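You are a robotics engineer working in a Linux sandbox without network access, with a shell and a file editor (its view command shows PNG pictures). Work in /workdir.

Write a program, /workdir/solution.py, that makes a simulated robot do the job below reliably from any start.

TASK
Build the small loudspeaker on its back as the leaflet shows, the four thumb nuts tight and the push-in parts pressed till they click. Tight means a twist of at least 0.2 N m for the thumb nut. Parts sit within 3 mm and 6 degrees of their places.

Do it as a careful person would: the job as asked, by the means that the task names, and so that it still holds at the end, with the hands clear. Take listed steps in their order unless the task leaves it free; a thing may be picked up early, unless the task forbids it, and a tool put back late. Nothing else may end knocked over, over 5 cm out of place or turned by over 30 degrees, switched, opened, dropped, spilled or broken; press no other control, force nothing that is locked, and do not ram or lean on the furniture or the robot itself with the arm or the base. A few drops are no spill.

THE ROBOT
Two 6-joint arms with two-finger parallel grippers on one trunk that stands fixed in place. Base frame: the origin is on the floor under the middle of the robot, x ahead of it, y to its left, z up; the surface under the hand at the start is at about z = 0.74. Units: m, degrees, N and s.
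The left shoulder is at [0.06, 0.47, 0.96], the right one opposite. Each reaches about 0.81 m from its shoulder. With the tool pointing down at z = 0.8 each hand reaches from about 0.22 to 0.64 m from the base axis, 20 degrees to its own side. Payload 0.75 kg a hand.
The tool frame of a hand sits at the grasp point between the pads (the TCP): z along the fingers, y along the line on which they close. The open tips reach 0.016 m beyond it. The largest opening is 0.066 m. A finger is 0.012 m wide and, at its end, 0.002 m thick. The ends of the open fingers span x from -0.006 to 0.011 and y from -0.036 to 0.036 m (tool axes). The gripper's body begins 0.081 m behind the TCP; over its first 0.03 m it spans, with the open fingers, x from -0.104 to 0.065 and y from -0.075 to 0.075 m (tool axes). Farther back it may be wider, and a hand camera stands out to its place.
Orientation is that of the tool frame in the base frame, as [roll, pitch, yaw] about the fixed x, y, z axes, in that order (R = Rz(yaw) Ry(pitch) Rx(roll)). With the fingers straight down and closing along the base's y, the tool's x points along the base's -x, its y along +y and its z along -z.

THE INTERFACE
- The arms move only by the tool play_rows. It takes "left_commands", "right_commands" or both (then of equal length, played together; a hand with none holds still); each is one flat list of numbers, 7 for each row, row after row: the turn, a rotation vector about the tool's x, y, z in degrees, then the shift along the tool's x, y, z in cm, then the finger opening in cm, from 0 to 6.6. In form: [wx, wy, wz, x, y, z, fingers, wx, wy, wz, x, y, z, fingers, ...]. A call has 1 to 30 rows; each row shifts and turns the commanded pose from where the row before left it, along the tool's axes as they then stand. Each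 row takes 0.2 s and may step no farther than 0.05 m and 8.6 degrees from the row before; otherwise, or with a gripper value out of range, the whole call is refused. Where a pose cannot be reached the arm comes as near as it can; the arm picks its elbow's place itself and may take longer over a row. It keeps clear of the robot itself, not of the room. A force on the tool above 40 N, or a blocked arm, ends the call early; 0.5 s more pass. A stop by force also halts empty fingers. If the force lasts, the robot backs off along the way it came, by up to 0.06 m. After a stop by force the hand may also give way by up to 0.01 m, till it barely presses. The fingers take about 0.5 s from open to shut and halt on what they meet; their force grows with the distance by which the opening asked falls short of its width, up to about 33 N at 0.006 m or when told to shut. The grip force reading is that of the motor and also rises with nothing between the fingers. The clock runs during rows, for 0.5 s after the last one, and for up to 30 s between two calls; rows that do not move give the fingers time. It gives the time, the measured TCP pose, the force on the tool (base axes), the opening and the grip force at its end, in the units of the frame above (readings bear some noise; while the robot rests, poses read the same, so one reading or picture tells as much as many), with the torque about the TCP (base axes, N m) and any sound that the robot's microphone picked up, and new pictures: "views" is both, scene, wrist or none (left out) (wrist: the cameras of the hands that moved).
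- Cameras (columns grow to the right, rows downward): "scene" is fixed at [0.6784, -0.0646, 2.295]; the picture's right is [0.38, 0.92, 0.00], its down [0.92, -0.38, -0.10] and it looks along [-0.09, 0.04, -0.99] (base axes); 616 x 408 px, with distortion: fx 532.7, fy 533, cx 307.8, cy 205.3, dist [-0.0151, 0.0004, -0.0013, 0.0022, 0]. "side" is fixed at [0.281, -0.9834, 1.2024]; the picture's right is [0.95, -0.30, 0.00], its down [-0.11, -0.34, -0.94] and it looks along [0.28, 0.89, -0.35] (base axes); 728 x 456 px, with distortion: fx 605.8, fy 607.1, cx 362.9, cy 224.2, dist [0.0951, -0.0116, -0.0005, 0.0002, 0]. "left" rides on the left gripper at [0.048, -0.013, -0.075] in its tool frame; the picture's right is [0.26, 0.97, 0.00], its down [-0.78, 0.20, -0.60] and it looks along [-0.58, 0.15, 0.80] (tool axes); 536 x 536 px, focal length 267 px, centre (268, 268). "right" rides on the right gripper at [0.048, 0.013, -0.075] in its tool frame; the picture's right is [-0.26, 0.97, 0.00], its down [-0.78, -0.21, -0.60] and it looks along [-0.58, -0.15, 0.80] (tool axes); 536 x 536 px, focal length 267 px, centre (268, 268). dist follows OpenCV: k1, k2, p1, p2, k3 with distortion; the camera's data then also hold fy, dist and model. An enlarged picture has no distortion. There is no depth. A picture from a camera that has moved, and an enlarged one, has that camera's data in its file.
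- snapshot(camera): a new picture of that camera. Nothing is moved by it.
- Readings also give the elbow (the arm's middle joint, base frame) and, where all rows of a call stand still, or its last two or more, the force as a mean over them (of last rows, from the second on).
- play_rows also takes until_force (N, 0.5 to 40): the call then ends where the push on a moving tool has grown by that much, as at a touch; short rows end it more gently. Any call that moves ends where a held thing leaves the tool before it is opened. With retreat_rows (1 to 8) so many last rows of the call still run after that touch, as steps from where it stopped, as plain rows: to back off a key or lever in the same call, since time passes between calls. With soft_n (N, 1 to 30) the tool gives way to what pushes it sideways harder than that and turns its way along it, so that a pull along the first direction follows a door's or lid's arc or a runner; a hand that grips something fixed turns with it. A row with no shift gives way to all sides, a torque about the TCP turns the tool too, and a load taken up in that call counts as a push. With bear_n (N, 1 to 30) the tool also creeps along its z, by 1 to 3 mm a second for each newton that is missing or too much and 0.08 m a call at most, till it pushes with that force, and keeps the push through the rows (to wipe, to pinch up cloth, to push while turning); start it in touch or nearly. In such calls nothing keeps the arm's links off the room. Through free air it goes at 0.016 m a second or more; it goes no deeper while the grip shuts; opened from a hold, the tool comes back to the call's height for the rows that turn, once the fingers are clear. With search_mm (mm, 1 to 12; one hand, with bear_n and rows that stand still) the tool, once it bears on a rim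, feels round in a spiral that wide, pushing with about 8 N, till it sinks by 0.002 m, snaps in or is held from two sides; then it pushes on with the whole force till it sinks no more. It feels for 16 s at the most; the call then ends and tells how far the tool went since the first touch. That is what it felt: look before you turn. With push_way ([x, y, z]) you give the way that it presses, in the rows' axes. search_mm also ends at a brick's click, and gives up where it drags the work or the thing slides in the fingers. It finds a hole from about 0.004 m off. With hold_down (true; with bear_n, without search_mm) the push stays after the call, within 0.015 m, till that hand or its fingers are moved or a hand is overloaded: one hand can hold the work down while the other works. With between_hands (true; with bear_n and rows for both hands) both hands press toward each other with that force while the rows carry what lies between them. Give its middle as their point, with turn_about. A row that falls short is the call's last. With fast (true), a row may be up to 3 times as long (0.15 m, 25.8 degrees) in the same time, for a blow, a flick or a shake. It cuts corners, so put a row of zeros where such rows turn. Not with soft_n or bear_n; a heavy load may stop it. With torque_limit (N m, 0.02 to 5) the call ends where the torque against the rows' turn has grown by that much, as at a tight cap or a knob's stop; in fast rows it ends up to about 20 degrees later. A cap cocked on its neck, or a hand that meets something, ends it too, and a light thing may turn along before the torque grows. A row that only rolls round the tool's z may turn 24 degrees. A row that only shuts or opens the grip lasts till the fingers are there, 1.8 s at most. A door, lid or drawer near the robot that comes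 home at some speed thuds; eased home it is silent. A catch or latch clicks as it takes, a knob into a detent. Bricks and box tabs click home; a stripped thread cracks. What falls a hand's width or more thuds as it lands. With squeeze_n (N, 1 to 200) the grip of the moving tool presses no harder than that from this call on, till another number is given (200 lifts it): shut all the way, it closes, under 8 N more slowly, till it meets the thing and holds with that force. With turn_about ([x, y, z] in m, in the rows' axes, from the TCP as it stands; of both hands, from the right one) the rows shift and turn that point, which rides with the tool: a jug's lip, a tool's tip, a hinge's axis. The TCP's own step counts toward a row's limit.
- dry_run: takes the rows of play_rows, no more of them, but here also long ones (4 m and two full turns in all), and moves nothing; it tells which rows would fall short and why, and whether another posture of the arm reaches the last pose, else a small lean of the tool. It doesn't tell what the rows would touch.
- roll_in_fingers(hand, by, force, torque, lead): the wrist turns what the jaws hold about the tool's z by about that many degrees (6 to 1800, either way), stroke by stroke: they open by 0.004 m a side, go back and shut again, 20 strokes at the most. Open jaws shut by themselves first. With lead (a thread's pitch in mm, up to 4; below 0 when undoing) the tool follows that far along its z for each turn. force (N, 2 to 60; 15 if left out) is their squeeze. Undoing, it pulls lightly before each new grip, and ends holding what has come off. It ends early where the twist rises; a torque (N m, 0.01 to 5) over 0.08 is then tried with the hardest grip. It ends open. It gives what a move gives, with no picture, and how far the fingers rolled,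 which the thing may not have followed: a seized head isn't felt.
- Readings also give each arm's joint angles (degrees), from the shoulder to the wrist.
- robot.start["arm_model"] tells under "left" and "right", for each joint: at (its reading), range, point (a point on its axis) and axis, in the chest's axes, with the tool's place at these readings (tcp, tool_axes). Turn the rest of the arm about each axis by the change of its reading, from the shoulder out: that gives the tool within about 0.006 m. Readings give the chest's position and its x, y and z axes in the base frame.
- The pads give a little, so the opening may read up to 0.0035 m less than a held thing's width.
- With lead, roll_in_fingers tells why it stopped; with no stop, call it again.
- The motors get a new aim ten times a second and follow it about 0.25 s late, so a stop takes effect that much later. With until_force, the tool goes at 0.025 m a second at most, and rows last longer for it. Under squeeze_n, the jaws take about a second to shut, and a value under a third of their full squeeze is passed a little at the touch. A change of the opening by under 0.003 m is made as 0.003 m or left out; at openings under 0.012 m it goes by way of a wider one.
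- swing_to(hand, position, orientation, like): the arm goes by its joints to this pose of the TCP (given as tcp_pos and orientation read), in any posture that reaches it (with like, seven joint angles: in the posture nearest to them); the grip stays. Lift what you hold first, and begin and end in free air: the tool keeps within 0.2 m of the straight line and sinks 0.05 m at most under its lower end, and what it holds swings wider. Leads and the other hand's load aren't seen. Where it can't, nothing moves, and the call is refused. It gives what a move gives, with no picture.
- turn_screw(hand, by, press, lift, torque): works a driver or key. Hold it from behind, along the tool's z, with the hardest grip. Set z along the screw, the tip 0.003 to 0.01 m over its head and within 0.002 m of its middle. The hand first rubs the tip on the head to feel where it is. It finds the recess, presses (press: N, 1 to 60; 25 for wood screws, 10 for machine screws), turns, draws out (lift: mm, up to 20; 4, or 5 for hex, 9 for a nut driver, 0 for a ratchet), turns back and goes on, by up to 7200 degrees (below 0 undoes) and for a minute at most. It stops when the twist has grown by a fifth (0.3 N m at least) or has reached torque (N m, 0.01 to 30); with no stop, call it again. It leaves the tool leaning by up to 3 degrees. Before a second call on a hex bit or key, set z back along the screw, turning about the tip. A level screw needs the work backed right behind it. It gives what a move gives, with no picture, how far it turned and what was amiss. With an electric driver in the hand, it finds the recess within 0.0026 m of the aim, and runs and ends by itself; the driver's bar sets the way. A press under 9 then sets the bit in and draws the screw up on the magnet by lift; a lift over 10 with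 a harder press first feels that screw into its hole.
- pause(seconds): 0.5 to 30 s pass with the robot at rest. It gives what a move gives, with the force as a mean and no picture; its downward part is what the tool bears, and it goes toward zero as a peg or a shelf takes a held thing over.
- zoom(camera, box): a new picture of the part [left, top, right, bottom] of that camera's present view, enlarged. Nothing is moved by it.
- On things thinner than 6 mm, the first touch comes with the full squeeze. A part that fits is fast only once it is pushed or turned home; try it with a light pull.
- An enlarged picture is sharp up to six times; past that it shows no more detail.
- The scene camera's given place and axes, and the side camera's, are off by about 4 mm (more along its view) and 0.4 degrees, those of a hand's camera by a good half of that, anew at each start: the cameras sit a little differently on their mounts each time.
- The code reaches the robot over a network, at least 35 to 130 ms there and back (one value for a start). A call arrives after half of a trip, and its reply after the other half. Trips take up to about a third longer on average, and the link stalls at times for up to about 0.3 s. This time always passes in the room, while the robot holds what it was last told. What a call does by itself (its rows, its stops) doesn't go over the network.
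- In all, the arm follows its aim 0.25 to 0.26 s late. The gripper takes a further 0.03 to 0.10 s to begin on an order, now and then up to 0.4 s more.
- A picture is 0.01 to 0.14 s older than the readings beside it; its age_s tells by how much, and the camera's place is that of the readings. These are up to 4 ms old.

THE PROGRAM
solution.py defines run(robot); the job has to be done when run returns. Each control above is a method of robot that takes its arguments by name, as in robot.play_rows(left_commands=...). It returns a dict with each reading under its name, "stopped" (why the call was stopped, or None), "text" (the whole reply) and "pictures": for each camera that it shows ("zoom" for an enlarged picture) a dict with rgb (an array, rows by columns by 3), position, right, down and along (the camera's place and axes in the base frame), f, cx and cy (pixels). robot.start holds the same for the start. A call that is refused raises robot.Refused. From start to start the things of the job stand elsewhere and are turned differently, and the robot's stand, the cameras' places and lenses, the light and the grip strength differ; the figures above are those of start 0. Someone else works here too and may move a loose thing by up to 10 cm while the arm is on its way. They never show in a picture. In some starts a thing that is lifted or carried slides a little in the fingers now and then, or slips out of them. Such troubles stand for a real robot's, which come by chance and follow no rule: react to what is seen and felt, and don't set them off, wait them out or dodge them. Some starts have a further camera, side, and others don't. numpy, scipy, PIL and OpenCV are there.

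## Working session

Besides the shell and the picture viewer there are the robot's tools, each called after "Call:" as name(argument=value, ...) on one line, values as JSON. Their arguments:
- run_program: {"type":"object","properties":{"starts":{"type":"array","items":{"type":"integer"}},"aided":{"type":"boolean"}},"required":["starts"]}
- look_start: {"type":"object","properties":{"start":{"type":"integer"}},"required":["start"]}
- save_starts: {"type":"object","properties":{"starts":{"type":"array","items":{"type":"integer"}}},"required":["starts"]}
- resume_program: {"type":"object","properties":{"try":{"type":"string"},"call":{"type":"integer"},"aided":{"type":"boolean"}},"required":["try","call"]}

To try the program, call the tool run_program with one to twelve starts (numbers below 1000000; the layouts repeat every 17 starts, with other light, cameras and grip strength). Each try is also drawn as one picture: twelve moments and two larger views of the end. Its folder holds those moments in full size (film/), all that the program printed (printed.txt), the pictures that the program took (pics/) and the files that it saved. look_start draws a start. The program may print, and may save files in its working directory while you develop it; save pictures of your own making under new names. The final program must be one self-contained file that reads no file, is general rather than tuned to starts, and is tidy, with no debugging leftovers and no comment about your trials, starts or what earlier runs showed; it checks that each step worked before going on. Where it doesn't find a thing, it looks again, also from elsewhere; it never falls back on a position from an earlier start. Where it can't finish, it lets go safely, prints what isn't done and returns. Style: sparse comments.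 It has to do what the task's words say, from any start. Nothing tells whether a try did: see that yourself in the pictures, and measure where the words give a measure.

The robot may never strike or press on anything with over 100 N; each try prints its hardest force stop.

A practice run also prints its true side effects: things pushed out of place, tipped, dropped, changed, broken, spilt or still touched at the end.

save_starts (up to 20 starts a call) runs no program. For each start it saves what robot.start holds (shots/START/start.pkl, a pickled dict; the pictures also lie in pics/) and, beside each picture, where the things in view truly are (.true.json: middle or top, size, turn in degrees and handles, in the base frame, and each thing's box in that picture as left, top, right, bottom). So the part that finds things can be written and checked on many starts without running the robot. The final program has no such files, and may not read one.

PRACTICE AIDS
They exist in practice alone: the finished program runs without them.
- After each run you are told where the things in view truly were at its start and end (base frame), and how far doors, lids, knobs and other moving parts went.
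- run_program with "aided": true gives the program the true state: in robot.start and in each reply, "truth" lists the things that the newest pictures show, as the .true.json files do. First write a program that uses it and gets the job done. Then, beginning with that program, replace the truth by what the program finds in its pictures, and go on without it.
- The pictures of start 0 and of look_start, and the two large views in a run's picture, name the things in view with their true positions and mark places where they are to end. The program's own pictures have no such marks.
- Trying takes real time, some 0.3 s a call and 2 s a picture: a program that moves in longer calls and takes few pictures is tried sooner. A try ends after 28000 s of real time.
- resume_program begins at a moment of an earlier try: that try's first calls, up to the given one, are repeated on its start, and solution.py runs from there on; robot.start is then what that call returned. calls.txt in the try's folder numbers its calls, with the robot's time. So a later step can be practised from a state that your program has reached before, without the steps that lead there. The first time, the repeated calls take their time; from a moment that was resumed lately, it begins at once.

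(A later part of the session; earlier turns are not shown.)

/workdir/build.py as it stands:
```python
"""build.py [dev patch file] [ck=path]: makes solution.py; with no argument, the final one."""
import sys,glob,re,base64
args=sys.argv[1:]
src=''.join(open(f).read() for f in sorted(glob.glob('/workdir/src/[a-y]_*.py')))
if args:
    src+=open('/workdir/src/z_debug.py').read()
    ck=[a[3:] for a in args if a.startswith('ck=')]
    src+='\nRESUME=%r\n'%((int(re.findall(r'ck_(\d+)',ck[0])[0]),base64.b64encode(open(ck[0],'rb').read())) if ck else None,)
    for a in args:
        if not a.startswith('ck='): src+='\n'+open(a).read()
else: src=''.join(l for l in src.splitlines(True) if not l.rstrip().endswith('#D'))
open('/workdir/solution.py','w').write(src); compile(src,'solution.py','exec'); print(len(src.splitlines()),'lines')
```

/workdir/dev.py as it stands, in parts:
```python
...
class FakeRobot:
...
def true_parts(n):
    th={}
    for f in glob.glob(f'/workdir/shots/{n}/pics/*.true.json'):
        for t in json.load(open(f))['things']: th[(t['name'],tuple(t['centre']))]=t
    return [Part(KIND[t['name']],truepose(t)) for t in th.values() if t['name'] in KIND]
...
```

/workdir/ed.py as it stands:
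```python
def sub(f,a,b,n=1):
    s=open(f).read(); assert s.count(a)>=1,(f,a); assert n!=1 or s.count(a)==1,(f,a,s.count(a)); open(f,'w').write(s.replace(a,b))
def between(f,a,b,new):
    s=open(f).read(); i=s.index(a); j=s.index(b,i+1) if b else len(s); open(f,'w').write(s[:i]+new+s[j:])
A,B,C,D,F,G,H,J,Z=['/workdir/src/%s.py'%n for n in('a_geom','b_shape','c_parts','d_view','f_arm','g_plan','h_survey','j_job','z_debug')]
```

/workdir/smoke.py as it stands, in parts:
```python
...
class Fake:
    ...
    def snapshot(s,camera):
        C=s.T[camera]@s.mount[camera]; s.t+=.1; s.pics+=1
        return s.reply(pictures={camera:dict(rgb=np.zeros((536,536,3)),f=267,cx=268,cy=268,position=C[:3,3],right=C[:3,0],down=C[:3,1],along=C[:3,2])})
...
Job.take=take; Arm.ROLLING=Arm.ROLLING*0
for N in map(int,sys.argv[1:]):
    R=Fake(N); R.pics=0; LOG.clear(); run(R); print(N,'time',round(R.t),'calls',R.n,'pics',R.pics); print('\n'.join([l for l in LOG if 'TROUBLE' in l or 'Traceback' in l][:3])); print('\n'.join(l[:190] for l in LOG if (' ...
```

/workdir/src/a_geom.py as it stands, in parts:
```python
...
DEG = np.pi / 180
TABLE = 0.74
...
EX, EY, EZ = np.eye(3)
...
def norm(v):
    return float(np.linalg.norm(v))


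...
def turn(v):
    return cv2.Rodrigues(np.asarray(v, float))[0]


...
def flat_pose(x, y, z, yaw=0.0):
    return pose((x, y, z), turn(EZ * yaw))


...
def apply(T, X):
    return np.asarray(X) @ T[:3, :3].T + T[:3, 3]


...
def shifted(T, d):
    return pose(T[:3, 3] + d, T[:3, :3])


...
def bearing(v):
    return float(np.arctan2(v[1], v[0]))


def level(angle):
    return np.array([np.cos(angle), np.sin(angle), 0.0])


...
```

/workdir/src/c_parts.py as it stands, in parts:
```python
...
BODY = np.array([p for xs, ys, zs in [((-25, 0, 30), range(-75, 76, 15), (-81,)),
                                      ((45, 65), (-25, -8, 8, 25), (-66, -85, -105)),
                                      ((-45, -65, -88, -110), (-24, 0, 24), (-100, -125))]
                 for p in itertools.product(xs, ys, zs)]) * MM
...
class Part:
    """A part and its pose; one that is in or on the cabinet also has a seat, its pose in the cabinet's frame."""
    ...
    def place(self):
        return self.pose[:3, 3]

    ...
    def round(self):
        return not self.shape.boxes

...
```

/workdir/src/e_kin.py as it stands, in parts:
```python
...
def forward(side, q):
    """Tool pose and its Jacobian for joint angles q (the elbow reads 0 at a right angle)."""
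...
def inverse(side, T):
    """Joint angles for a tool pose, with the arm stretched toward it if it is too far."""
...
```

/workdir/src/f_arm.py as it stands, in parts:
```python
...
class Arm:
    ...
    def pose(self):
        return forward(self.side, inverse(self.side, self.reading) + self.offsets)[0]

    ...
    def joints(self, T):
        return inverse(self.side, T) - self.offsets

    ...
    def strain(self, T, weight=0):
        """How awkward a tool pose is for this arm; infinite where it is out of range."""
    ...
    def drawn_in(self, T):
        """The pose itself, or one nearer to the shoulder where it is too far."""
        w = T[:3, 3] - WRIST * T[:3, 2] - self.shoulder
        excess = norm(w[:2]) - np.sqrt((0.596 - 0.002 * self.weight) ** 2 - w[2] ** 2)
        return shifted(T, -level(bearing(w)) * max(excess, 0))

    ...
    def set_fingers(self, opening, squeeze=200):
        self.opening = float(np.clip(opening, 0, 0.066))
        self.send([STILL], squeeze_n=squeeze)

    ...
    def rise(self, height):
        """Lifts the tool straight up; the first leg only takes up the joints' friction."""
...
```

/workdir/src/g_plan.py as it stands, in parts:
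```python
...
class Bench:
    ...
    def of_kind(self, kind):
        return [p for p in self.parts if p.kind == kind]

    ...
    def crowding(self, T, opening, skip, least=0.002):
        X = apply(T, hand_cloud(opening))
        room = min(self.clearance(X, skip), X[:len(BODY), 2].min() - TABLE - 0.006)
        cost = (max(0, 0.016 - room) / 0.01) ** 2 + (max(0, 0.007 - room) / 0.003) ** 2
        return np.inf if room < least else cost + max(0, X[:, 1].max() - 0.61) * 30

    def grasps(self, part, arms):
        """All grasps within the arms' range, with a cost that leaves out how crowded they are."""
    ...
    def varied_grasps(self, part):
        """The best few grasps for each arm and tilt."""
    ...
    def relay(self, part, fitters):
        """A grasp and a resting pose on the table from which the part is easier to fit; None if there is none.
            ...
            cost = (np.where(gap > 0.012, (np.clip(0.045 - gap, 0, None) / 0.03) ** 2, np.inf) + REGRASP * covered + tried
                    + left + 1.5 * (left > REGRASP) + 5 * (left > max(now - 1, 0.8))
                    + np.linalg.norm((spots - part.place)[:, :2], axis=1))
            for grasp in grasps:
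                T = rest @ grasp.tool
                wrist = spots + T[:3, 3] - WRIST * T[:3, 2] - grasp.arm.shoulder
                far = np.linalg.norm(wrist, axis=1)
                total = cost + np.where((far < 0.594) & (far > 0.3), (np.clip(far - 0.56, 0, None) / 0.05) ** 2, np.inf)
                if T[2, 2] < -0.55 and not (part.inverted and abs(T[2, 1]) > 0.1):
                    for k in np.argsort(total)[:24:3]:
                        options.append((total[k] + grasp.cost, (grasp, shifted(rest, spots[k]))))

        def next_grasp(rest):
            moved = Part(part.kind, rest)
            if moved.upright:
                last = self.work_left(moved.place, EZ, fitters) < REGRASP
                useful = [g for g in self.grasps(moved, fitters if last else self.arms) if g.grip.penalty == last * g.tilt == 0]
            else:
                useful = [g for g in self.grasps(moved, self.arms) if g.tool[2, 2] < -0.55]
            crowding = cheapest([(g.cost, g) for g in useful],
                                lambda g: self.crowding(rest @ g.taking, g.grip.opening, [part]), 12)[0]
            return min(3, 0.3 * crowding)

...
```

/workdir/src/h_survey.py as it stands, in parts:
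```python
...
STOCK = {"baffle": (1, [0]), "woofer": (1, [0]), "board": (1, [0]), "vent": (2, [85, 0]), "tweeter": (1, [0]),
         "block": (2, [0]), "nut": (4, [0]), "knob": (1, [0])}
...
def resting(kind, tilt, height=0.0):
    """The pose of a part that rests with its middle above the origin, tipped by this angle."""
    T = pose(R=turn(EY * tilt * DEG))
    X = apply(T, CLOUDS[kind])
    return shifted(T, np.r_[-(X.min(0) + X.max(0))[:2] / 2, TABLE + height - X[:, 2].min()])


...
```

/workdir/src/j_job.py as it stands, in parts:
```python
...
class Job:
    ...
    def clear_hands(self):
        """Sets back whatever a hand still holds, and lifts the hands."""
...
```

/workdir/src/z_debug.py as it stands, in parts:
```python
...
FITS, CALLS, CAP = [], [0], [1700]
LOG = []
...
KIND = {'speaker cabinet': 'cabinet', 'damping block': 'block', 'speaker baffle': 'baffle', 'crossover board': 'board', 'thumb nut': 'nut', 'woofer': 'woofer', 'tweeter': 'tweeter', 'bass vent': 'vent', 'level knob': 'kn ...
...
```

```bash
cd /workdir && python3 - <<'E'
from ed import *
sub(G,"if g.tool[2, 2] < -0.55]","if g.tool[2, 2] < (0.83 if moved.inverted else -0.55)]")
E
cat > t57.py <<'E'
exec(open('/workdir/dev.py').read())
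log=lambda *a:None; log_call=log
R=FakeRobot(5); job=Job(R); B=job.bench; B.parts=true_parts(5); job.cabinet=B.of_kind('cabinet')[0]
p=B.of_kind('nut')[0]; print(p.place,[(q.kind,q.place[:2].round(2)) for q in B.parts if norm(q.place-p.place)<.2])
for tilt in (0,180):
    p.pose=flat_pose(*p.place[:2],0,1.)@resting('nut',tilt); t=time.time()
    G=B.varied_grasps(p); plan=B.relay(p,job.arms)
    print(tilt,len(B.grasps(p,job.arms)),len(G),sorted({(round(g.tilt/DEG),g.grip.penalty) for g in G}),plan and (round(plan[0].tilt/DEG),round(plan[0].cost,1),plan[1][:3,3],plan[1][:3,2]),round(time.time()-t,1))
E
python3 t57.py
```

```text
[0.34 0.08 0.74] [('nut', array([0.34, 0.08])), ('nut', array([ 0.29, -0.07])), ('vent', array([0.37, 0.18]))]
0 570 52 [(-47, 0.0), (-41, 0.0), (-35, 0.0), (-28, 0.0), (-20, 0.0), (-10, 0.0), (0, 0.0), (20, 0.0)] (0, np.float64(0.0), array([0.32, 0.07, 0.74]), array([0., 0., 1.])) 2.0
180 1535 52 [(-47, 0.0), (-41, 0.0), (-35, 0.0), (-28, 0.0), (-20, 0.0), (-10, 0.0), (0, 0.0), (20, 0.0)] None 5.7
```

```bash
cd /workdir && cat >> t57.py <<'E'
c0=cheapest
def cheapest(options,surcharge,tries=400,slack=0.):
    if tries==1500:
        O=sorted(options,key=lambda o:o[0]); print(len(O))
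        for k in (0,100,500,1400,3000,6000):
            if k<len(O):
                c,(g,rest)=O[k]; T=rest@g.tool
                print(k,round(c,2),g.arm.side,g.tilt/DEG,g.grip.point,rest[:3,3],rest[:3,2],T[:3,2],g.arm.strain(T),B.crowding(T,g.grip.opening,[p]),apply(T,BODY)[:,2].min(),(g.arm.joints(T)/DEG).round())
    return c0(options,surcharge,tries,slack)
B.relay(p,job.arms)
E
python3 t57.py
```

```text
[0.34 0.08 0.74] [('nut', array([0.34, 0.08])), ('nut', array([ 0.29, -0.07])), ('vent', array([0.37, 0.18]))]
0 570 52 [(-47, 0.0), (-41, 0.0), (-35, 0.0), (-28, 0.0), (-20, 0.0), (-10, 0.0), (0, 0.0), (20, 0.0)] (0, np.float64(0.0), array([0.32, 0.07, 0.74]), array([0., 0., 1.])) 1.9
180 1535 52 [(-47, 0.0), (-41, 0.0), (-35, 0.0), (-28, 0.0), (-20, 0.0), (-10, 0.0), (0, 0.0), (20, 0.0)] None 5.5
10944
0 3.77 right -35.0 [0.   0.   0.01] [0.33 0.06 0.75] [ 0.8   0.61 -0.  ] [ 0.65  0.5  -0.57] inf inf 0.7227188623396714 [  71.   49.    4. -113.   30.  -43.]
100 3.92 left -35.0 [0.   0.   0.01] [0.24 0.06 0.75] [ 0.98  0.21 -0.  ] [ 0.8   0.17 -0.57] 0.5409140236909923 inf 0.7445449349536634 [ -87.   49.    3.   61.   68. -139.]
500 4.11 left -35.0 [0.   0.   0.01] [0.23 0.07 0.75] [-1.    0.05 -0.  ] [-0.82  0.04 -0.57] 0.2910385794837609 inf 0.7449940177623834 [-51.  60. -22. -38.  94. 144.]
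1400 4.38 left -41.0 [0.   0.   0.01] [0.35 0.4  0.75] [ 0.13  0.99 -0.  ] [ 0.1   0.75 -0.66] 0.2585213123925119 inf 0.7385012949179639 [-39.  37.  29.  46.  64.  22.]
3000 5.56 right -47.0 [0.   0.   0.01] [ 0.38 -0.41  0.75] [ 0.04 -1.   -0.  ] [ 0.03 -0.68 -0.73] 0.21960899907797926 0.44408070482685913 0.7553360619388618 [ 32.  36.  25. -42.  62. -28.]
6000 11.76 right -20.0 [0.   0.   0.01] [ 0.27 -0.    0.75] [ 0. -0. -1.] [-0.3   0.16 -0.94] 0.06655849328694668 0.0 0.7973714080576453 [  58.   49.  -15.   23.   60. -107.]
```

```bash
cd /workdir && python3 - <<'E'
from ed import *
sub(G,'''                if T[2, 2] < -0.55 and not (part.inverted and abs(T[2, 1]) > 0.1):
''','''                level_fingers = abs(T[2, 1]) < 0.1 or not part.inverted
                if T[2, 2] < -0.55 and level_fingers and apply(T, BODY)[:, 2].min() > TABLE + 0.006:
''')
E
(python3 t56.py > /tmp/c.txt;  UPSET=180 python3 smoke.py 12 > /tmp/b.txt) & UPSET=77 python3 smoke.py 5 1 > /tmp/a.txt; wait; (head -4 /tmp/c.txt; cat /tmp/a.txt; head -3 /tmp/b.txt) | sed 's/np.float64//; s/array//g' | cut -c1-200
```

```text
woofer [0.42 0.27 0.74]
168 0 4 [(0, 0.0), (0, 3)] (90, 3, 0, (13.2), ([0.51, 0.34, 0.75]), ([-0., -0., -1.])) 2.4
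168 60 4 [(0, 0.0), (0, 3)] (90, 3, 0, (13.1), ([0.48, 0.36, 0.75]), ([-0., -0., -1.])) 2.3
168 120 4 [(0, 0.0), (0, 3)] (90, 3, 0, (13.1), ([0.38, 0.37, 0.75]), ([ 0., -0., -1.])) 1.9
troubles 0 cpu 142
5 time 956 calls 580 pics 122

20 RELAY nut left tilt -47.0 pen 0.0 [0.34 0.08 0.75] [ 0.  0. -1.] [0.32 0.33 0.75] [ 0.54  0.84 -0.  ]
35 RELAY vent left tilt 35.0 pen 0.0 [0.37 0.18 0.75] [-0.29 -0.95  0.09] [0.3  0.27 0.74] [0. 0. 1.]
135 RELAY baffle right tilt 20.0 pen 0.0 [ 0.64 -0.4   0.75] [0. 0. 1.] [ 0.53 -0.4   0.74] [0. 0. 1.]
172 RELAY nut left tilt 47.0 pen 0.0 [0.46 0.18 0.8 ] [ 0.01 -0.21 -0.98] [0.52 0.22 0.75] [-0.6 -0.8 -0. ]
187 RELAY nut left tilt 41.0 pen 0.0 [0.32 0.33 0.75] [ 0.54  0.84 -0.  ] [0.38 0.39 0.74] [-0. -0.  1.]
287 RELAY nut left tilt 47.0 pen 0.0 [0.51 0.22 0.75] [-0.6 -0.8 -0. ] [0.46 0.39 0.74] [-0.  0.  1.]
344 RELAY nut right tilt 41.0 pen 0.0 [ 0.31 -0.31  0.75] [0.54 0.84 0.  ] [ 0.34 -0.29  0.74] [-0. -0.  1.]
401 RELAY tweeter left tilt 35.0 pen 0.0 [0.52 0.5  0.76] [0.53 0.82 0.23] [0.52 0.51 0.74] [-0.  0.  1.]
478 RELAY vent left tilt 47.0 pen 0.0 [0.66 0.32 0.79] [ 0.  0. -1.] [0.55 0.31 0.76] [-0.47 -0.89 -0.  ]
492 RELAY vent left tilt 35.0 pen 0.0 [0.54 0.31 0.76] [-0.47 -0.89 -0.  ] [0.52 0.34 0.74] [-0. -0.  1.]
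527 RELAY knob right tilt -47.0 pen 0.0 [ 0.53 -0.21  0.76] [ 0.  0. -1.] [ 0.48 -0.23  0.75] [-0.53  0.84 -0.  ]
542 RELAY knob right tilt 41.0 pen 0.0 [ 0.48 -0.23  0.75] [-0.53  0.84 -0.  ] [ 0.46 -0.26  0.74] [-0. -0.  1.]
troubles 0 cpu 181
1 time 1085 calls 683 pics 144

600 RELAY nut left tilt 0.0 pen 0.0 [0.39 0.11 0.8 ] [ 0.21  0.   -0.98] [0.38 0.23 0.75] [-0. -0. -1.]
614 RELAY woofer left tilt 0.0 pen 0.0 [0.36 0.13 0.74] [0. 0. 1.] [0.42 0.34 0.74] [0. 0. 1.]
629 RELAY knob left tilt 0.0 pen 0.0 [0.4  0.01 0.76] [ 0.  0. -1.] [0.3  0.23 0.76] [-0. -0. -1.]
657 RELAY board left tilt 35.0 pen 0.0 [0.66 0.11 0.74] [0. 0. 1.] [0.56 0.34 0.74] [0. 0. 1.]
692 RELAY block right tilt 41.0 pen 0.0 [0.56 0.01 0.74] [0. 0. 1.] [ 0.47 -0.15  0.74] [0. 0. 1.]
726 RELAY block right tilt 41.0 pen 0.0 [ 0.65 -0.07  0.74] [0. 0. 1.] [ 0.48 -0.18  0.74] [0. 0. 1.]
761 RELAY baffle right tilt 28.0 pen 2.2 [ 0.77 -0.41  0.75] [0. 0. 1.] [ 0.57 -0.35  0.74] [0. 0. 1.]
838 RELAY nut right tilt -20.0 pen 0.0 [ 0.43 -0.36  0.75] [0.54 0.84 0.  ] [0.46 0.01 0.75] [0.22 0.98 0.  ]
852 RELAY nut left tilt 47.0 pen 0.0 [0.45 0.01 0.75] [0.22 0.98 0.  ] [0.46 0.17 0.74] [-0. -0.  1.]
910 RELAY nut right tilt -47.0 pen 0.0 [ 0.59 -0.54  0.75] [ 0.  0. -1.] [ 0.55 -0.5   0.75] [ 0.05  1.   -0.  ]
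925 RELAY nut right tilt 41.0 pen 0.0 [ 0.54 -0.5   0.75] [ 0.05  1.   -0.  ] [ 0.5  -0.5   0.74] [-0.  0.  1.]
982 RELAY nut left tilt 0.0 pen 0.0 [0.38 0.23 0.75] [-0. -0. -1.] [0.55 0.33 0.75] [ 0.  0. -1.]
997 RELAY nut left tilt 47.0 pen 0.0 [0.54 0.33 0.75] [ 0.  0. -1.] [0.57 0.35 0.75] [ 0.09  1.   -0.  ]
1013 RELAY nut left tilt 41.0 pen 0.0 [0.57 0.35 0.75] [ 0.09  1.   -0.  ] [0.55 0.39 0.74] [-0. -0.  1.]
1070 RELAY tweeter left tilt 28.0 pen 0.0 [0.52 0.14 0.76] [0.53 0.82 0.23] [0.56 0.33 0.74] [-0. -0.  1.]
1127 RELAY vent left tilt 35.0 pen 0.0 [0.52 0.25 0.75] [-0.83 -0.56  0.09] [0.52 0.25 0.74] [-0. -0.  1.]
1162 RELAY vent left tilt 47.0 pen 0.0 [0.49 0.47 0.79] [ 0.  0. -1.] [0.48 0.46 0.76] [-0.22 -0.98 -0.  ]
1176 RELAY vent left tilt 35.0 pen 0.0 [0.48 0.46 0.76] [-0.22 -0.98 -0.  ] [0.46 0.49 0.74] [-0.  0.  1.]
1211 RELAY knob left tilt 41.0 pen 0.0 [0.3  0.23 0.76] [-0. -0. -1.] [0.36 0.28 0.75] [ 0.3   0.95 -0.  ]
1226 RELAY knob left tilt 41.0 pen 0.0 [0.36 0.28 0.75] [ 0.3   0.95 -0.  ] [0.41 0.27 0.74] [-0. -0.  1.]
troubles 0 cpu 154
12 time 1005 calls 615 pics 129
```

```bash
cd /workdir && cat > xd.py <<'E'
# practice only: lets parts fall on the way, to exercise the recovery
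CAP[0] = 2000
DROPPED = set(); RNG = [None]
travel0, survey0, check0, persist0 = Job.travel, Job.survey, Job.check_seated, Job.persist
def travel(self, arm, T, above=0.06):
    part = arm.load
    if RNG[0] is None: RNG[0] = np.random.default_rng(int(abs(self.robot.start['left_tcp_pos'][0]) * 1e5))
    rng = RNG[0]
    if part and part.kind != 'cabinet' and self.done not in DROPPED and rng.random() < {'baffle': 0.2, 'woofer': 0.4, 'vent': 0.5}.get(part.kind, 0.7):
        DROPPED.add(self.done)
        swing0, u = arm.swing, rng.choice([0.1, 0.2, 0.3, 0.5, 0.7, 1.0])
        tip = part.kind in ('nut', 'knob', 'tweeter', 'block') and rng.random() < 0.35
        def swing(end, lead=np.zeros(6)):
            del arm.swing
            q = inverse(arm.side, arm.pose) * (1 - u) + inverse(arm.side, end) * u
            G = forward(arm.side, q)[0]
            if tip: G = arm.drawn_in(pose(G[:3, 3] + EZ * 0.02, turn(np.cross(level(bearing(G[:3, 3] - arm.shoulder)), EZ) * 30 * DEG) @ G[:3, :3]))
            swing0(G, lead)
            log('INJECT', part.kind, u, tip, (arm.pose @ arm.hold)[:3, 3])
            arm.set_fingers(min(0.066, arm.gap + 0.014)); arm.set_fingers(0)
        arm.swing = swing
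    travel0(self, arm, T, above)
def survey(self, kinds=STOCK):
    survey0(self, kinds)
    lost = [a.lost for a in self.arms if a.lost]
    if lost:
        self.robot.snapshot(camera='scene')
        for t in self.robot.truth:
            if KIND.get(t['name']) == lost[0].kind and norm((t['centre'] - lost[0].place)[:2]) < 0.2: log('LANDED', lost[0].kind, t['centre'], t['yaw'], t['tilt'], t['foot_top_z'])
def tighten(self, arm, seat):
    arm.set_fingers(0.04); arm.rise(0.035)
def check_seated(self, arm, part, S):
    if part.kind != 'nut': return check0(self, arm, part, S)
    part.seat = shifted(S, EZ * 0.005); part.pose = self.cabinet.pose @ part.seat; part.fitted = True
def persist(self, step, *args, tries=4):
    try: persist0(self, step, *args, tries=tries)
    except Trouble as t:
        if step.__name__ != 'install' or args[0] == 'baffle': raise
        log('GAVE UP', args[0], t); print('gave up', args[0], CALLS[0])
        self.clear_hands()
        for a in self.arms: a.lost = None
        self.bench.parts = [p for p in self.bench.parts if p.fitted or p.seat is None]
        if args[0] in ('nut', 'block', 'vent'): self.bench.parts.append(Part(args[0], pose((0.1, 0, 0.3)))); self.bench.parts[-1].fitted = True
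        self.upset.pop(args[0], None); self.surveyed = False
Job.travel, Job.survey, Job.tighten, Job.check_seated, Job.persist = travel, survey, tighten, check_seated, persist
E
python3 build.py xd.py && python3 - <<'E'
s=open('/workdir/smoke.py').read()
s=s.replace("for N in map","exec(open('/workdir/xd.py').read().replace('Job.travel, Job.survey, Job.tighten, Job.check_seated, Job.persist = travel, survey, tighten, check_seated, persist','Job.travel, Job.tighten, Job.check_seated, Job.persist = travel, tighten, check_seated, persist'))\nfor N in map").replace("[:3]))","[:3])); print([l for l in LOG if 'INJECT' in l])")
open('/tmp/smoke2.py','w').write(s)
E
python3 /tmp/smoke2.py 12 2>&1 | cut -c1-700
```

```text
2214 lines
troubles 0 cpu 13
12 time 582 calls 437 pics 104

['42 INJECT board 0.2 False [0.6  0.24 0.91]', '65 INJECT block 1.0 False [0.28 0.09 0.89]', '87 INJECT block 0.1 False [0.32 0.27 0.87]', '147 INJECT nut 0.2 False [0.44 0.07 0.9 ]', '186 INJECT nut 0.1 True [ 0.58 -0.18  0.87]', '252 INJECT nut 0.3 False [ 0.46 -0.14  0.91]', '274 INJECT tweeter 0.2 True [0.49 0.23 0.88]', '333 INJECT vent 1.0 False [0.4  0.38 0.81]', '370 INJECT vent 0.2 False [0.65 0.05 0.87]', '407 INJECT knob 0.5 False [ 0.59 -0.14  0.82]']
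```

Call:
run_program(starts=[130,131,132,133,134,135,136,137,138,139,140,141], aided=true)

```text
start 130: the program ran to its end; ended at 1261 s after 1035 calls; force stops 1, the hardest at 40 N; side effects: none; picture: runs/037_start130/film.png
truly, at the start (base frame, m): speaker cabinet middle [0.431, 0.052, 0.785], turned -51.0 degrees; damping block middle [0.466, 0.467, 0.752], turned 46.0 degrees; damping block middle [0.717, 0.387, 0.752], turned 71.0 degrees; speaker baffle middle [0.729, -0.353, 0.763], turned 111.0 degrees; crossover board middle [0.648, 0.135, 0.752], turned 93.0 degrees; thumb nut middle [0.515, -0.296, 0.747], turned 173.0 degrees; thumb nut middle [0.424, -0.217, 0.747], turned 143.0 degrees; thumb nut middle [0.448, -0.151, 0.747], turned -59.0 degrees; thumb nut middle [0.637, -0.094, 0.747], turned 120.0 degrees; woofer middle [0.538, 0.314, 0.775], turned -108.0 degrees; tweeter middle [0.691, 0.463, 0.756], turned -170.0 degrees; bass vent middle [0.319, 0.299, 0.755], turned -55.0 degrees; bass vent middle [0.38, 0.39, 0.755], turned -140.0 degrees; level knob middle [0.527, -0.178, 0.749], turned -157.0 degrees; baffle rest middle [0.646, -0.27, 0.747], turned -86.0 degrees
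truly, at the end (base frame, m): speaker cabinet middle [0.301, 0.045, 0.785], turned -86.0 degrees; damping block middle [0.274, 0.094, 0.762], turned 94.0 degrees; damping block middle [0.322, 0.096, 0.762], turned 94.0 degrees; speaker baffle middle [0.301, 0.045, 0.824], turned -86.0 degrees; crossover board middle [0.306, -0.027, 0.769], turned -86.0 degrees; thumb nut middle [0.245, -0.073, 0.836], turned 31.0 degrees; thumb nut middle [0.373, -0.065, 0.836], turned 9.0 degrees; thumb nut middle [0.23, 0.154, 0.836], turned -57.0 degrees; thumb nut middle [0.668, -0.047, 0.747], turned 100.0 degrees; woofer middle [0.509, 0.14, 0.773], turned 28.0 degrees; tweeter middle [0.304, -0.013, 0.818], turned 164.0 degrees; bass vent middle [0.352, 0.018, 0.808], turned -138.0 degrees; bass vent middle [0.253, 0.011, 0.808], turned -63.0 degrees; level knob middle [0.308, -0.063, 0.836], turned 155.0 degrees
gave up nut 490
gave up woofer 813
troubles 18 cpu 253

start 131: the program ran to its end; ended at 1388 s after 1039 calls; force stops 0; side effects: none; picture: runs/037_start131/film.png
truly, at the start (base frame, m): speaker cabinet middle [0.433, -0.01, 0.785], turned -132.0 degrees; damping block middle [0.58, 0.466, 0.752], turned 89.0 degrees; damping block middle [0.305, 0.299, 0.752], turned 117.0 degrees; speaker baffle middle [0.598, -0.458, 0.765], turned 32.0 degrees; crossover board middle [0.61, 0.347, 0.752], turned -170.0 degrees; thumb nut middle [0.321, -0.197, 0.747], turned 97.0 degrees; thumb nut middle [0.568, -0.211, 0.747], turned 59.0 degrees; thumb nut middle [0.647, -0.16, 0.747], turned 79.0 degrees; thumb nut middle [0.527, -0.465, 0.747], turned 157.0 degrees; woofer middle [0.606, 0.219, 0.775], turned 90.0 degrees; tweeter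 middle [0.468, 0.315, 0.756], turned -9.0 degrees; bass vent middle [0.642, 0.049, 0.755], turned -58.0 degrees; bass vent middle [0.415, 0.398, 0.755], turned -129.0 degrees; level knob middle [0.643, -0.061, 0.749], turned -146.0 degrees
truly, at the end (base frame, m): speaker cabinet middle [0.301, 0.046, 0.785], turned -89.0 degrees; damping block middle [0.276, 0.096, 0.762], turned 90.0 degrees; damping block middle [0.324, 0.096, 0.762], turned -89.0 degrees; speaker baffle middle [0.3, 0.046, 0.824], turned -89.0 degrees; crossover board middle [0.462, 0.182, 0.752], turned 15.0 degrees; thumb nut middle [0.235, 0.159, 0.836], turned -104.0 degrees; thumb nut middle [0.363, 0.161, 0.836], turned -91.0 degrees; thumb nut middle [0.238, -0.069, 0.831], turned 139.0 degrees; thumb nut middle [0.366, -0.067, 0.836], turned 96.0 degrees; woofer middle [0.3, 0.096, 0.815], turned -179.0 degrees; tweeter middle [0.425, 0.256, 0.762], turned 56.0 degrees; bass vent middle [0.25, 0.015, 0.808], turned 101.0 degrees; bass vent middle [0.35, 0.016, 0.808], turned -21.0 degrees; level knob middle [0.301, -0.062, 0.836], turned 15.0 degrees
gave up board 220
gave up tweeter 816
troubles 17 cpu 342

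start 132: the program ran to its end; ended at 1352 s after 964 calls; force stops 4, the hardest at 43 N; side effects: none; picture: runs/037_start132/film.png
truly, at the start (base frame, m): speaker cabinet middle [0.384, 0.065, 0.785], turned -94.0 degrees; damping block middle [0.606, 0.477, 0.752], turned -175.0 degrees; damping block middle [0.465, 0.284, 0.752], turned 119.0 degrees; speaker baffle middle [0.673, -0.365, 0.766], turned -105.0 degrees; crossover board middle [0.62, -0.029, 0.752], turned 146.0 degrees; thumb nut middle [0.471, -0.258, 0.747], turned 87.0 degrees; thumb nut middle [0.524, -0.057, 0.747], turned 16.0 degrees; thumb nut middle [0.545, -0.116, 0.747], turned -26.0 degrees; thumb nut middle [0.329, -0.284, 0.747], turned -35.0 degrees; woofer middle [0.639, 0.238, 0.775], turned -74.0 degrees; tweeter middle [0.285, 0.477, 0.756], turned -145.0 degrees; bass vent middle [0.527, 0.374, 0.755], turned -132.0 degrees; bass vent middle [0.442, 0.436, 0.755], turned 77.0 degrees; level knob middle [0.529, 0.114, 0.749], turned 157.0 degrees
truly, at the end (base frame, m): speaker cabinet middle [0.291, 0.065, 0.785], turned -90.0 degrees; damping block middle [0.567, 0.429, 0.76], turned 159.0 degrees; speaker baffle middle [0.29, 0.066, 0.824], turned -90.0 degrees; crossover board middle [0.491, -0.117, 0.76], turned -139.0 degrees; thumb nut middle [0.355, -0.049, 0.836], turned 12.0 degrees; thumb nut middle [0.223, 0.175, 0.836], turned -112.0 degrees; thumb nut middle [0.355, 0.179, 0.836], turned -130.0 degrees; thumb nut middle [0.227, -0.049, 0.836], turned 174.0 degrees; woofer middle [0.29, 0.116, 0.815], turned -75.0 degrees; tweeter middle [0.29, 0.008, 0.818], turned 169.0 degrees; bass vent middle [0.531, 0.37, 0.755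], turned -53.0 degrees; bass vent middle [0.24, 0.036, 0.808], turned -158.0 degrees; level knob middle [0.29, -0.042, 0.836], turned -94.0 degrees
gave up board 222
gave up block 345
gave up vent 897
troubles 20 cpu 330

start 133: the program ran to its end; ended at 895 s after 646 calls; force stops 1, the hardest at 53 N; side effects: none; picture: runs/037_start133/film.png
truly, at the start (base frame, m): speaker cabinet middle [0.518, -0.071, 0.785], turned -88.0 degrees; damping block middle [0.515, 0.299, 0.752], turned 79.0 degrees; damping block middle [0.615, 0.293, 0.752], turned -178.0 degrees; speaker baffle middle [0.548, -0.36, 0.76], turned 11.0 degrees; crossover board middle [0.481, 0.194, 0.752], turned -19.0 degrees; thumb nut middle [0.54, -0.26, 0.747], turned 77.0 degrees; thumb nut middle [0.328, -0.091, 0.747], turned -169.0 degrees; thumb nut middle [0.669, -0.143, 0.747], turned -130.0 degrees; thumb nut middle [0.335, -0.297, 0.747], turned 163.0 degrees; woofer middle [0.345, 0.274, 0.775], turned -83.0 degrees; tweeter middle [0.612, 0.174, 0.756], turned 100.0 degrees; bass vent middle [0.719, 0.346, 0.755], turned -120.0 degrees; bass vent middle [0.37, 0.386, 0.755], turned -73.0 degrees; level knob middle [0.407, -0.074, 0.749], turned -137.0 degrees; baffle rest middle [0.651, -0.381, 0.747], turned -103.0 degrees
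truly, at the end (base frame, m): speaker cabinet middle [0.297, 0.045, 0.785], turned -94.0 degrees; damping block middle [0.276, 0.096, 0.762], turned -94.0 degrees; damping block middle [0.324, 0.093, 0.762], turned -94.0 degrees; speaker baffle middle [0.296, 0.044, 0.824], turned -94.0 degrees; crossover board middle [0.292, -0.027, 0.769], turned -94.0 degrees; thumb nut middle [0.226, -0.065, 0.836], turned -81.0 degrees; thumb nut middle [0.241, 0.163, 0.836], turned 31.0 degrees; thumb nut middle [0.67, -0.066, 0.747], turned -39.0 degrees; thumb nut middle [0.353, -0.073, 0.836], turned 8.0 degrees; woofer middle [0.299, 0.094, 0.815], turned -69.0 degrees; tweeter middle [0.292, -0.014, 0.818], turned -142.0 degrees; bass vent middle [0.244, 0.018, 0.808], turned 105.0 degrees; bass vent middle [0.344, 0.011, 0.808], turned 102.0 degrees; level knob middle [0.289, -0.064, 0.836], turned -71.0 degrees
gave up nut 362
troubles 10 cpu 142

start 134: the program ran to its end; ended at 1319 s after 921 calls; force stops 0; side effects: none; picture: runs/037_start134/film.png
truly, at the start (base frame, m): speaker cabinet middle [0.524, -0.092, 0.785], turned -11.0 degrees; damping block middle [0.346, 0.25, 0.752], turned 64.0 degrees; damping block middle [0.647, 0.228, 0.752], turned -88.0 degrees; speaker baffle middle [0.762, -0.404, 0.761], turned 28.0 degrees; crossover board middle [0.484, 0.333, 0.752], turned -71.0 degrees; thumb nut middle [0.513, -0.368, 0.747], turned 12.0 degrees; thumb nut middle [0.449, -0.35, 0.747], turned -96.0 degrees; thumb nut middle [0.4, -0.276, 0.747], turned 86.0 degrees; thumb nut middle [0.488, -0.418, 0.747], turned 52.0 degrees; woofer middle [0.357, 0.124, 0.775], turned -174.0 degrees; tweeter middle [0.543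, 0.077, 0.756], turned 97.0 degrees; bass vent middle [0.608, 0.461, 0.755], turned -113.0 degrees; bass vent middle [0.729, 0.44, 0.755], turned 106.0 degrees; level knob middle [0.562, -0.362, 0.749], turned 7.0 degrees
truly, at the end (base frame, m): speaker cabinet middle [0.298, 0.051, 0.785], turned -93.0 degrees; damping block middle [0.277, 0.102, 0.762], turned -93.0 degrees; damping block middle [0.324, 0.099, 0.762], turned 87.0 degrees; speaker baffle middle [0.298, 0.051, 0.824], turned -93.0 degrees; crossover board middle [0.295, -0.021, 0.769], turned -93.0 degrees; thumb nut middle [0.356, -0.066, 0.836], turned -158.0 degrees; thumb nut middle [0.229, -0.06, 0.836], turned 164.0 degrees; thumb nut middle [0.24, 0.168, 0.836], turned -103.0 degrees; thumb nut middle [0.368, 0.161, 0.836], turned 137.0 degrees; woofer middle [0.3, 0.101, 0.815], turned 56.0 degrees; tweeter middle [0.295, -0.006, 0.818], turned -115.0 degrees; bass vent middle [0.246, 0.024, 0.808], turned -25.0 degrees; bass vent middle [0.346, 0.019, 0.808], turned 79.0 degrees; level knob middle [0.292, -0.056, 0.836], turned 16.0 degrees
troubles 13 cpu 230

start 135: the program ran to its end; ended at 994 s after 752 calls; force stops 0; side effects: none; picture: runs/037_start135/film.png
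truly, at the start (base frame, m): speaker cabinet middle [0.561, 0.004, 0.785], turned -1.0 degrees; damping block middle [0.724, 0.32, 0.752], turned -11.0 degrees; damping block middle [0.634, 0.256, 0.752], turned -93.0 degrees; speaker baffle middle [0.636, -0.426, 0.764], turned -141.0 degrees; crossover board middle [0.645, 0.157, 0.752], turned 168.0 degrees; thumb nut middle [0.391, -0.121, 0.747], turned -30.0 degrees; thumb nut middle [0.38, 0.073, 0.747], turned -75.0 degrees; thumb nut middle [0.423, -0.415, 0.747], turned 98.0 degrees; thumb nut middle [0.385, -0.208, 0.747], turned -170.0 degrees; woofer middle [0.477, 0.177, 0.775], turned -17.0 degrees; tweeter middle [0.354, 0.178, 0.756], turned -2.0 degrees; bass vent middle [0.524, 0.391, 0.755], turned -2.0 degrees; bass vent middle [0.379, 0.406, 0.755], turned -28.0 degrees; level knob middle [0.442, -0.36, 0.749], turned -79.0 degrees
truly, at the end (base frame, m): speaker cabinet middle [0.29, 0.056, 0.785], turned -96.0 degrees; damping block middle [0.318, 0.104, 0.762], turned 85.0 degrees; damping block middle [0.271, 0.107, 0.762], turned -96.0 degrees; speaker baffle middle [0.289, 0.056, 0.824], turned -96.0 degrees; thumb nut middle [0.365, 0.164, 0.836], turned -176.0 degrees; thumb nut middle [0.237, 0.176, 0.836], turned 124.0 degrees; thumb nut middle [0.215, -0.051, 0.836], turned -61.0 degrees; thumb nut middle [0.342, -0.063, 0.836], turned 13.0 degrees; woofer middle [0.294, 0.106, 0.815], turned 7.0 degrees; tweeter middle [0.283, -0.001, 0.818], turned 22.0 degrees; bass vent middle [0.236, 0.031, 0.808], turned -149.0 degrees; bass vent middle [0.336, 0.022, 0.808], turned -89.0 degrees; level knob middle [0.278, -0.051, 0.836], turned -115.0 degrees
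gave up block 277
troubles 11 cpu 175

start 136: the program ran to its end; ended at 149 s after 104 calls; force stops 0; side effects: none; picture: runs/037_start136/film.png
truly, at the start (base frame, m): speaker cabinet middle [0.601, -0.062, 0.785], turned 175.0 degrees; damping block middle [0.555, 0.399, 0.752], turned 102.0 degrees; damping block middle [0.694, 0.346, 0.752], turned -21.0 degrees; speaker baffle middle [0.671, -0.322, 0.756], turned -149.0 degrees; crossover board middle [0.714, 0.238, 0.752], turned 103.0 degrees; thumb nut middle [0.48, -0.25, 0.747], turned -178.0 degrees; thumb nut middle [0.404, -0.08, 0.747], turned 170.0 degrees; thumb nut middle [0.475, -0.394, 0.747], turned -180.0 degrees; thumb nut middle [0.372, -0.026, 0.747], turned -150.0 degrees; woofer middle [0.488, 0.252, 0.775], turned -1.0 degrees; tweeter middle [0.514, 0.142, 0.756], turned 87.0 degrees; bass vent middle [0.603, 0.153, 0.755], turned -173.0 degrees; bass vent middle [0.38, 0.346, 0.755], turned -105.0 degrees; level knob middle [0.41, -0.268, 0.749], turned 12.0 degrees; baffle rest middle [0.651, -0.349, 0.747], turned -61.0 degrees
truly, at the end (base frame, m): speaker cabinet middle [0.601, -0.062, 0.785], turned 175.0 degrees; damping block middle [0.555, 0.399, 0.752], turned 102.0 degrees; damping block middle [0.694, 0.346, 0.752], turned -21.0 degrees; speaker baffle middle [0.671, -0.322, 0.756], turned -149.0 degrees; crossover board middle [0.714, 0.238, 0.752], turned 103.0 degrees; thumb nut middle [0.48, -0.25, 0.747], turned -178.0 degrees; thumb nut middle [0.404, -0.08, 0.747], turned 170.0 degrees; thumb nut middle [0.475, -0.394, 0.747], turned -180.0 degrees; thumb nut middle [0.453, 0.005, 0.747], turned -134.0 degrees; woofer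 middle [0.488, 0.251, 0.775], turned 1.0 degrees; tweeter middle [0.544, 0.117, 0.756], turned -156.0 degrees; bass vent middle [0.603, 0.153, 0.755], turned -173.0 degrees; bass vent middle [0.38, 0.346, 0.755], turned -105.0 degrees; level knob middle [0.41, -0.268, 0.749], turned 12.0 degrees
Not done (the nut is not where it was): board, block, block, baffle, nut, nut, nut, nut, tweeter, woofer, vent, vent, knob
troubles 4 cpu 68

start 137: the program ran to its end; ended at 1256 s after 913 calls; force stops 1, the hardest at 40 N; side effects: none; picture: runs/037_start137/film.png
truly, at the start (base frame, m): speaker cabinet middle [0.416, -0.154, 0.785], turned -174.0 degrees; damping block middle [0.647, -0.074, 0.752], turned -49.0 degrees; damping block middle [0.563, 0.009, 0.752], turned -76.0 degrees; speaker baffle middle [0.765, -0.413, 0.763], turned 154.0 degrees; crossover board middle [0.662, 0.113, 0.752], turned 125.0 degrees; thumb nut middle [0.59, -0.542, 0.747], turned 21.0 degrees; thumb nut middle [0.437, -0.358, 0.747], turned -43.0 degrees; thumb nut middle [0.399, -0.308, 0.747], turned 98.0 degrees; thumb nut middle [0.314, -0.357, 0.747], turned 64.0 degrees; woofer middle [0.362, 0.126, 0.775], turned -42.0 degrees; tweeter middle [0.526, 0.15, 0.756], turned -110.0 degrees; bass vent middle [0.505, 0.489, 0.755], turned -136.0 degrees; bass vent middle [0.5, 0.239, 0.755], turned 34.0 degrees; level knob middle [0.403, 0.015, 0.749], turned 5.0 degrees; baffle rest middle [0.729, -0.357, 0.747], turned -91.0 degrees
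truly, at the end (base frame, m): speaker cabinet middle [0.294, 0.022, 0.785], turned 92.0 degrees; damping block middle [0.272, -0.029, 0.762], turned 92.0 degrees; damping block middle [0.321, -0.027, 0.762], turned -88.0 degrees; speaker baffle middle [0.293, 0.023, 0.824], turned 92.0 degrees; crossover board middle [0.291, 0.094, 0.769], turned 92.0 degrees; thumb nut middle [0.235, -0.095, 0.836], turned 22.0 degrees; thumb nut middle [0.225, 0.134, 0.831], turned 1.0 degrees; thumb nut middle [0.363, -0.09, 0.836], turned 54.0 degrees; thumb nut middle [0.354, 0.138, 0.836], turned 86.0 degrees; woofer middle [0.533, 0.159, 0.783], turned -73.0 degrees; tweeter middle [0.291, 0.081, 0.818], turned 84.0 degrees; bass vent middle [0.342, 0.055, 0.808], turned 14.0 degrees; bass vent middle [0.242, 0.051, 0.808], turned -95.0 degrees; level knob middle [0.289, 0.131, 0.836], turned -87.0 degrees
gave up woofer 722
troubles 14 cpu 205

start 138: the program ran to its end; ended at 1343 s after 928 calls; force stops 4, the hardest at 40 N; side effects: none; picture: runs/037_start138/film.png
truly, at the start (base frame, m): speaker cabinet middle [0.553, 0.13, 0.785], turned -89.0 degrees; damping block middle [0.643, 0.482, 0.752], turned 80.0 degrees; damping block middle [0.552, 0.481, 0.752], turned -90.0 degrees; speaker baffle middle [0.685, -0.295, 0.765], turned 152.0 degrees; crossover board middle [0.762, 0.532, 0.752], turned 159.0 degrees; thumb nut middle [0.405, 0.064, 0.747], turned 64.0 degrees; thumb nut middle [0.407, -0.102, 0.747], turned 131.0 degrees; thumb nut middle [0.515, -0.053, 0.747], turned -22.0 degrees; thumb nut middle [0.372, -0.218, 0.747], turned -135.0 degrees; woofer middle [0.635, 0.373, 0.775], turned 174.0 degrees; tweeter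 middle [0.521, 0.338, 0.756], turned 14.0 degrees; bass vent middle [0.47, 0.493, 0.755], turned 139.0 degrees; bass vent middle [0.427, 0.368, 0.755], turned 5.0 degrees; level knob middle [0.685, 0.154, 0.749], turned 3.0 degrees
truly, at the end (base frame, m): speaker cabinet middle [0.279, 0.063, 0.785], turned -97.0 degrees; damping block middle [0.309, 0.111, 0.762], turned -97.0 degrees; damping block middle [0.241, 0.053, 0.767], turned 54.0 degrees; speaker baffle middle [0.278, 0.062, 0.824], turned -97.0 degrees; crossover board middle [0.27, -0.009, 0.769], turned -97.0 degrees; thumb nut middle [0.202, -0.043, 0.836], turned -73.0 degrees; thumb nut middle [0.23, 0.184, 0.836], turned -24.0 degrees; thumb nut middle [0.329, -0.059, 0.837], turned 19.0 degrees; thumb nut middle [0.385, 0.138, 0.747], turned 12.0 degrees; woofer middle [0.285, 0.111, 0.815], turned -43.0 degrees; tweeter middle [0.271, 0.004, 0.818], turned 2.0 degrees; bass vent middle [0.324, 0.026, 0.808], turned -120.0 degrees; bass vent middle [0.225, 0.038, 0.808], turned -45.0 degrees; level knob middle [0.483, 0.168, 0.749], turned 118.0 degrees
gave up block 216
gave up nut 455
gave up knob 928
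troubles 20 cpu 301

start 139: the program ran to its end; ended at 1426 s after 992 calls; force stops 3, the hardest at 40 N; side effects: none; picture: runs/037_start139/film.png
truly, at the start (base frame, m): speaker cabinet middle [0.443, 0.127, 0.785], turned -177.0 degrees; damping block middle [0.487, 0.468, 0.752], turned -151.0 degrees; damping block middle [0.585, 0.517, 0.752], turned -174.0 degrees; speaker baffle middle [0.569, -0.345, 0.759], turned 41.0 degrees; crossover board middle [0.477, 0.32, 0.752], turned -50.0 degrees; thumb nut middle [0.528, -0.056, 0.747], turned 76.0 degrees; thumb nut middle [0.327, -0.007, 0.747], turned -90.0 degrees; thumb nut middle [0.432, -0.035, 0.747], turned -172.0 degrees; thumb nut middle [0.52, -0.15, 0.747], turned 167.0 degrees; woofer middle [0.335, 0.403, 0.775], turned 75.0 degrees; tweeter middle [0.612, 0.432, 0.756], turned 19.0 degrees; bass vent middle [0.705, 0.545, 0.755], turned -81.0 degrees; bass vent middle [0.774, 0.46, 0.755], turned 138.0 degrees; level knob middle [0.345, -0.133, 0.749], turned 71.0 degrees; baffle rest middle [0.693, -0.16, 0.747], turned -78.0 degrees
truly, at the end (base frame, m): speaker cabinet middle [0.32, 0.047, 0.785], turned -86.0 degrees; damping block middle [0.291, 0.097, 0.762], turned -86.0 degrees; damping block middle [0.339, 0.1, 0.762], turned -86.0 degrees; speaker baffle middle [0.319, 0.048, 0.824], turned -86.0 degrees; thumb nut middle [0.248, 0.157, 0.836], turned -94.0 degrees; thumb nut middle [0.391, -0.062, 0.836], turned 104.0 degrees; thumb nut middle [0.376, 0.165, 0.836], turned -173.0 degrees; thumb nut middle [0.264, -0.071, 0.836], turned 20.0 degrees; woofer middle [0.315, 0.097, 0.815], turned -45.0 degrees; tweeter middle [0.323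, -0.01, 0.818], turned 131.0 degrees; bass vent middle [0.271, 0.014, 0.808], turned -108.0 degrees; bass vent middle [0.371, 0.021, 0.808], turned -38.0 degrees; level knob middle [0.326, -0.06, 0.836], turned 73.0 degrees
troubles 14 cpu 252

start 140: the program ran to its end; ended at 1582 s after 1073 calls; force stops 0; side effects: none; picture: runs/037_start140/film.png
truly, at the start (base frame, m): speaker cabinet middle [0.565, -0.08, 0.785], turned -87.0 degrees; damping block middle [0.463, 0.235, 0.752], turned 83.0 degrees; damping block middle [0.619, 0.351, 0.752], turned -48.0 degrees; speaker baffle middle [0.609, -0.576, 0.752], turned 146.0 degrees; crossover board middle [0.494, 0.147, 0.752], turned -154.0 degrees; thumb nut middle [0.46, -0.264, 0.747], turned -83.0 degrees; thumb nut middle [0.38, -0.185, 0.747], turned 78.0 degrees; thumb nut middle [0.581, -0.259, 0.747], turned 27.0 degrees; thumb nut middle [0.47, -0.327, 0.747], turned 32.0 degrees; woofer middle [0.466, 0.479, 0.775], turned 28.0 degrees; tweeter middle [0.748, 0.288, 0.756], turned 0.0 degrees; bass vent middle [0.356, 0.032, 0.755], turned 175.0 degrees; bass vent middle [0.338, 0.172, 0.755], turned 40.0 degrees; level knob middle [0.44, -0.023, 0.749], turned 58.0 degrees
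truly, at the end (base frame, m): speaker cabinet middle [0.256, -0.078, 0.785], turned -90.0 degrees; damping block middle [0.231, -0.03, 0.762], turned 90.0 degrees; damping block middle [0.278, -0.03, 0.762], turned 90.0 degrees; speaker baffle middle [0.255, -0.078, 0.824], turned -90.0 degrees; crossover board middle [0.256, -0.15, 0.769], turned -90.0 degrees; thumb nut middle [0.32, -0.192, 0.836], turned 103.0 degrees; thumb nut middle [0.191, 0.036, 0.836], turned 173.0 degrees; thumb nut middle [0.319, 0.036, 0.837], turned -88.0 degrees; thumb nut middle [0.201, -0.162, 0.831], turned 155.0 degrees; woofer middle [0.422, 0.178, 0.775], turned -110.0 degrees; tweeter middle [0.556, 0.303, 0.756], turned 71.0 degrees; bass vent middle [0.281, -0.23, 0.755], turned 76.0 degrees; bass vent middle [0.293, 0.228, 0.755], turned 86.0 degrees; level knob middle [0.373, 0.054, 0.748], turned 51.0 degrees
gave up nut 549
gave up tweeter 680
gave up woofer 756
gave up vent 907
gave up vent 1005
gave up knob 1068
troubles 29 cpu 479

start 141: the program ran to its end; ended at 1254 s after 833 calls; force stops 0; side effects: none; picture: runs/037_start141/film.png
truly, at the start (base frame, m): speaker cabinet middle [0.559, 0.089, 0.785], turned -3.0 degrees; damping block middle [0.61, 0.443, 0.752], turned 150.0 degrees; damping block middle [0.436, 0.443, 0.752], turned 100.0 degrees; speaker baffle middle [0.638, -0.397, 0.763], turned -7.0 degrees; crossover board middle [0.557, 0.237, 0.752], turned -38.0 degrees; thumb nut middle [0.336, 0.078, 0.747], turned 91.0 degrees; thumb nut middle [0.314, -0.307, 0.747], turned -79.0 degrees; thumb nut middle [0.287, -0.074, 0.747], turned 151.0 degrees; thumb nut middle [0.332, -0.232, 0.747], turned -95.0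 degrees; woofer middle [0.416, 0.27, 0.775], turned 36.0 degrees; tweeter middle [0.529, 0.518, 0.756], turned -62.0 degrees; bass vent middle [0.632, 0.324, 0.755], turned -13.0 degrees; bass vent middle [0.361, 0.152, 0.755], turned 73.0 degrees; level knob middle [0.526, -0.212, 0.749], turned -49.0 degrees
truly, at the end (base frame, m): speaker cabinet middle [0.296, 0.049, 0.785], turned -91.0 degrees; damping block middle [0.569, 0.293, 0.752], turned 89.0 degrees; damping block middle [0.273, 0.1, 0.762], turned -92.0 degrees; speaker baffle middle [0.295, 0.048, 0.824], turned -91.0 degrees; thumb nut middle [0.234, 0.164, 0.836], turned -111.0 degrees; thumb nut middle [0.229, -0.064, 0.836], turned 113.0 degrees; thumb nut middle [0.357, -0.066, 0.836], turned 13.0 degrees; thumb nut middle [0.362, 0.162, 0.836], turned 39.0 degrees; woofer middle [0.296, 0.098, 0.815], turned -106.0 degrees; tweeter middle [0.294, -0.01, 0.818], turned -32.0 degrees; bass vent middle [0.344, 0.017, 0.808], turned -24.0 degrees; bass vent middle [0.245, 0.019, 0.808], turned 4.0 degrees; level knob middle [0.293, -0.06, 0.836], turned 144.0 degrees
gave up block 269
troubles 12 cpu 239
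```

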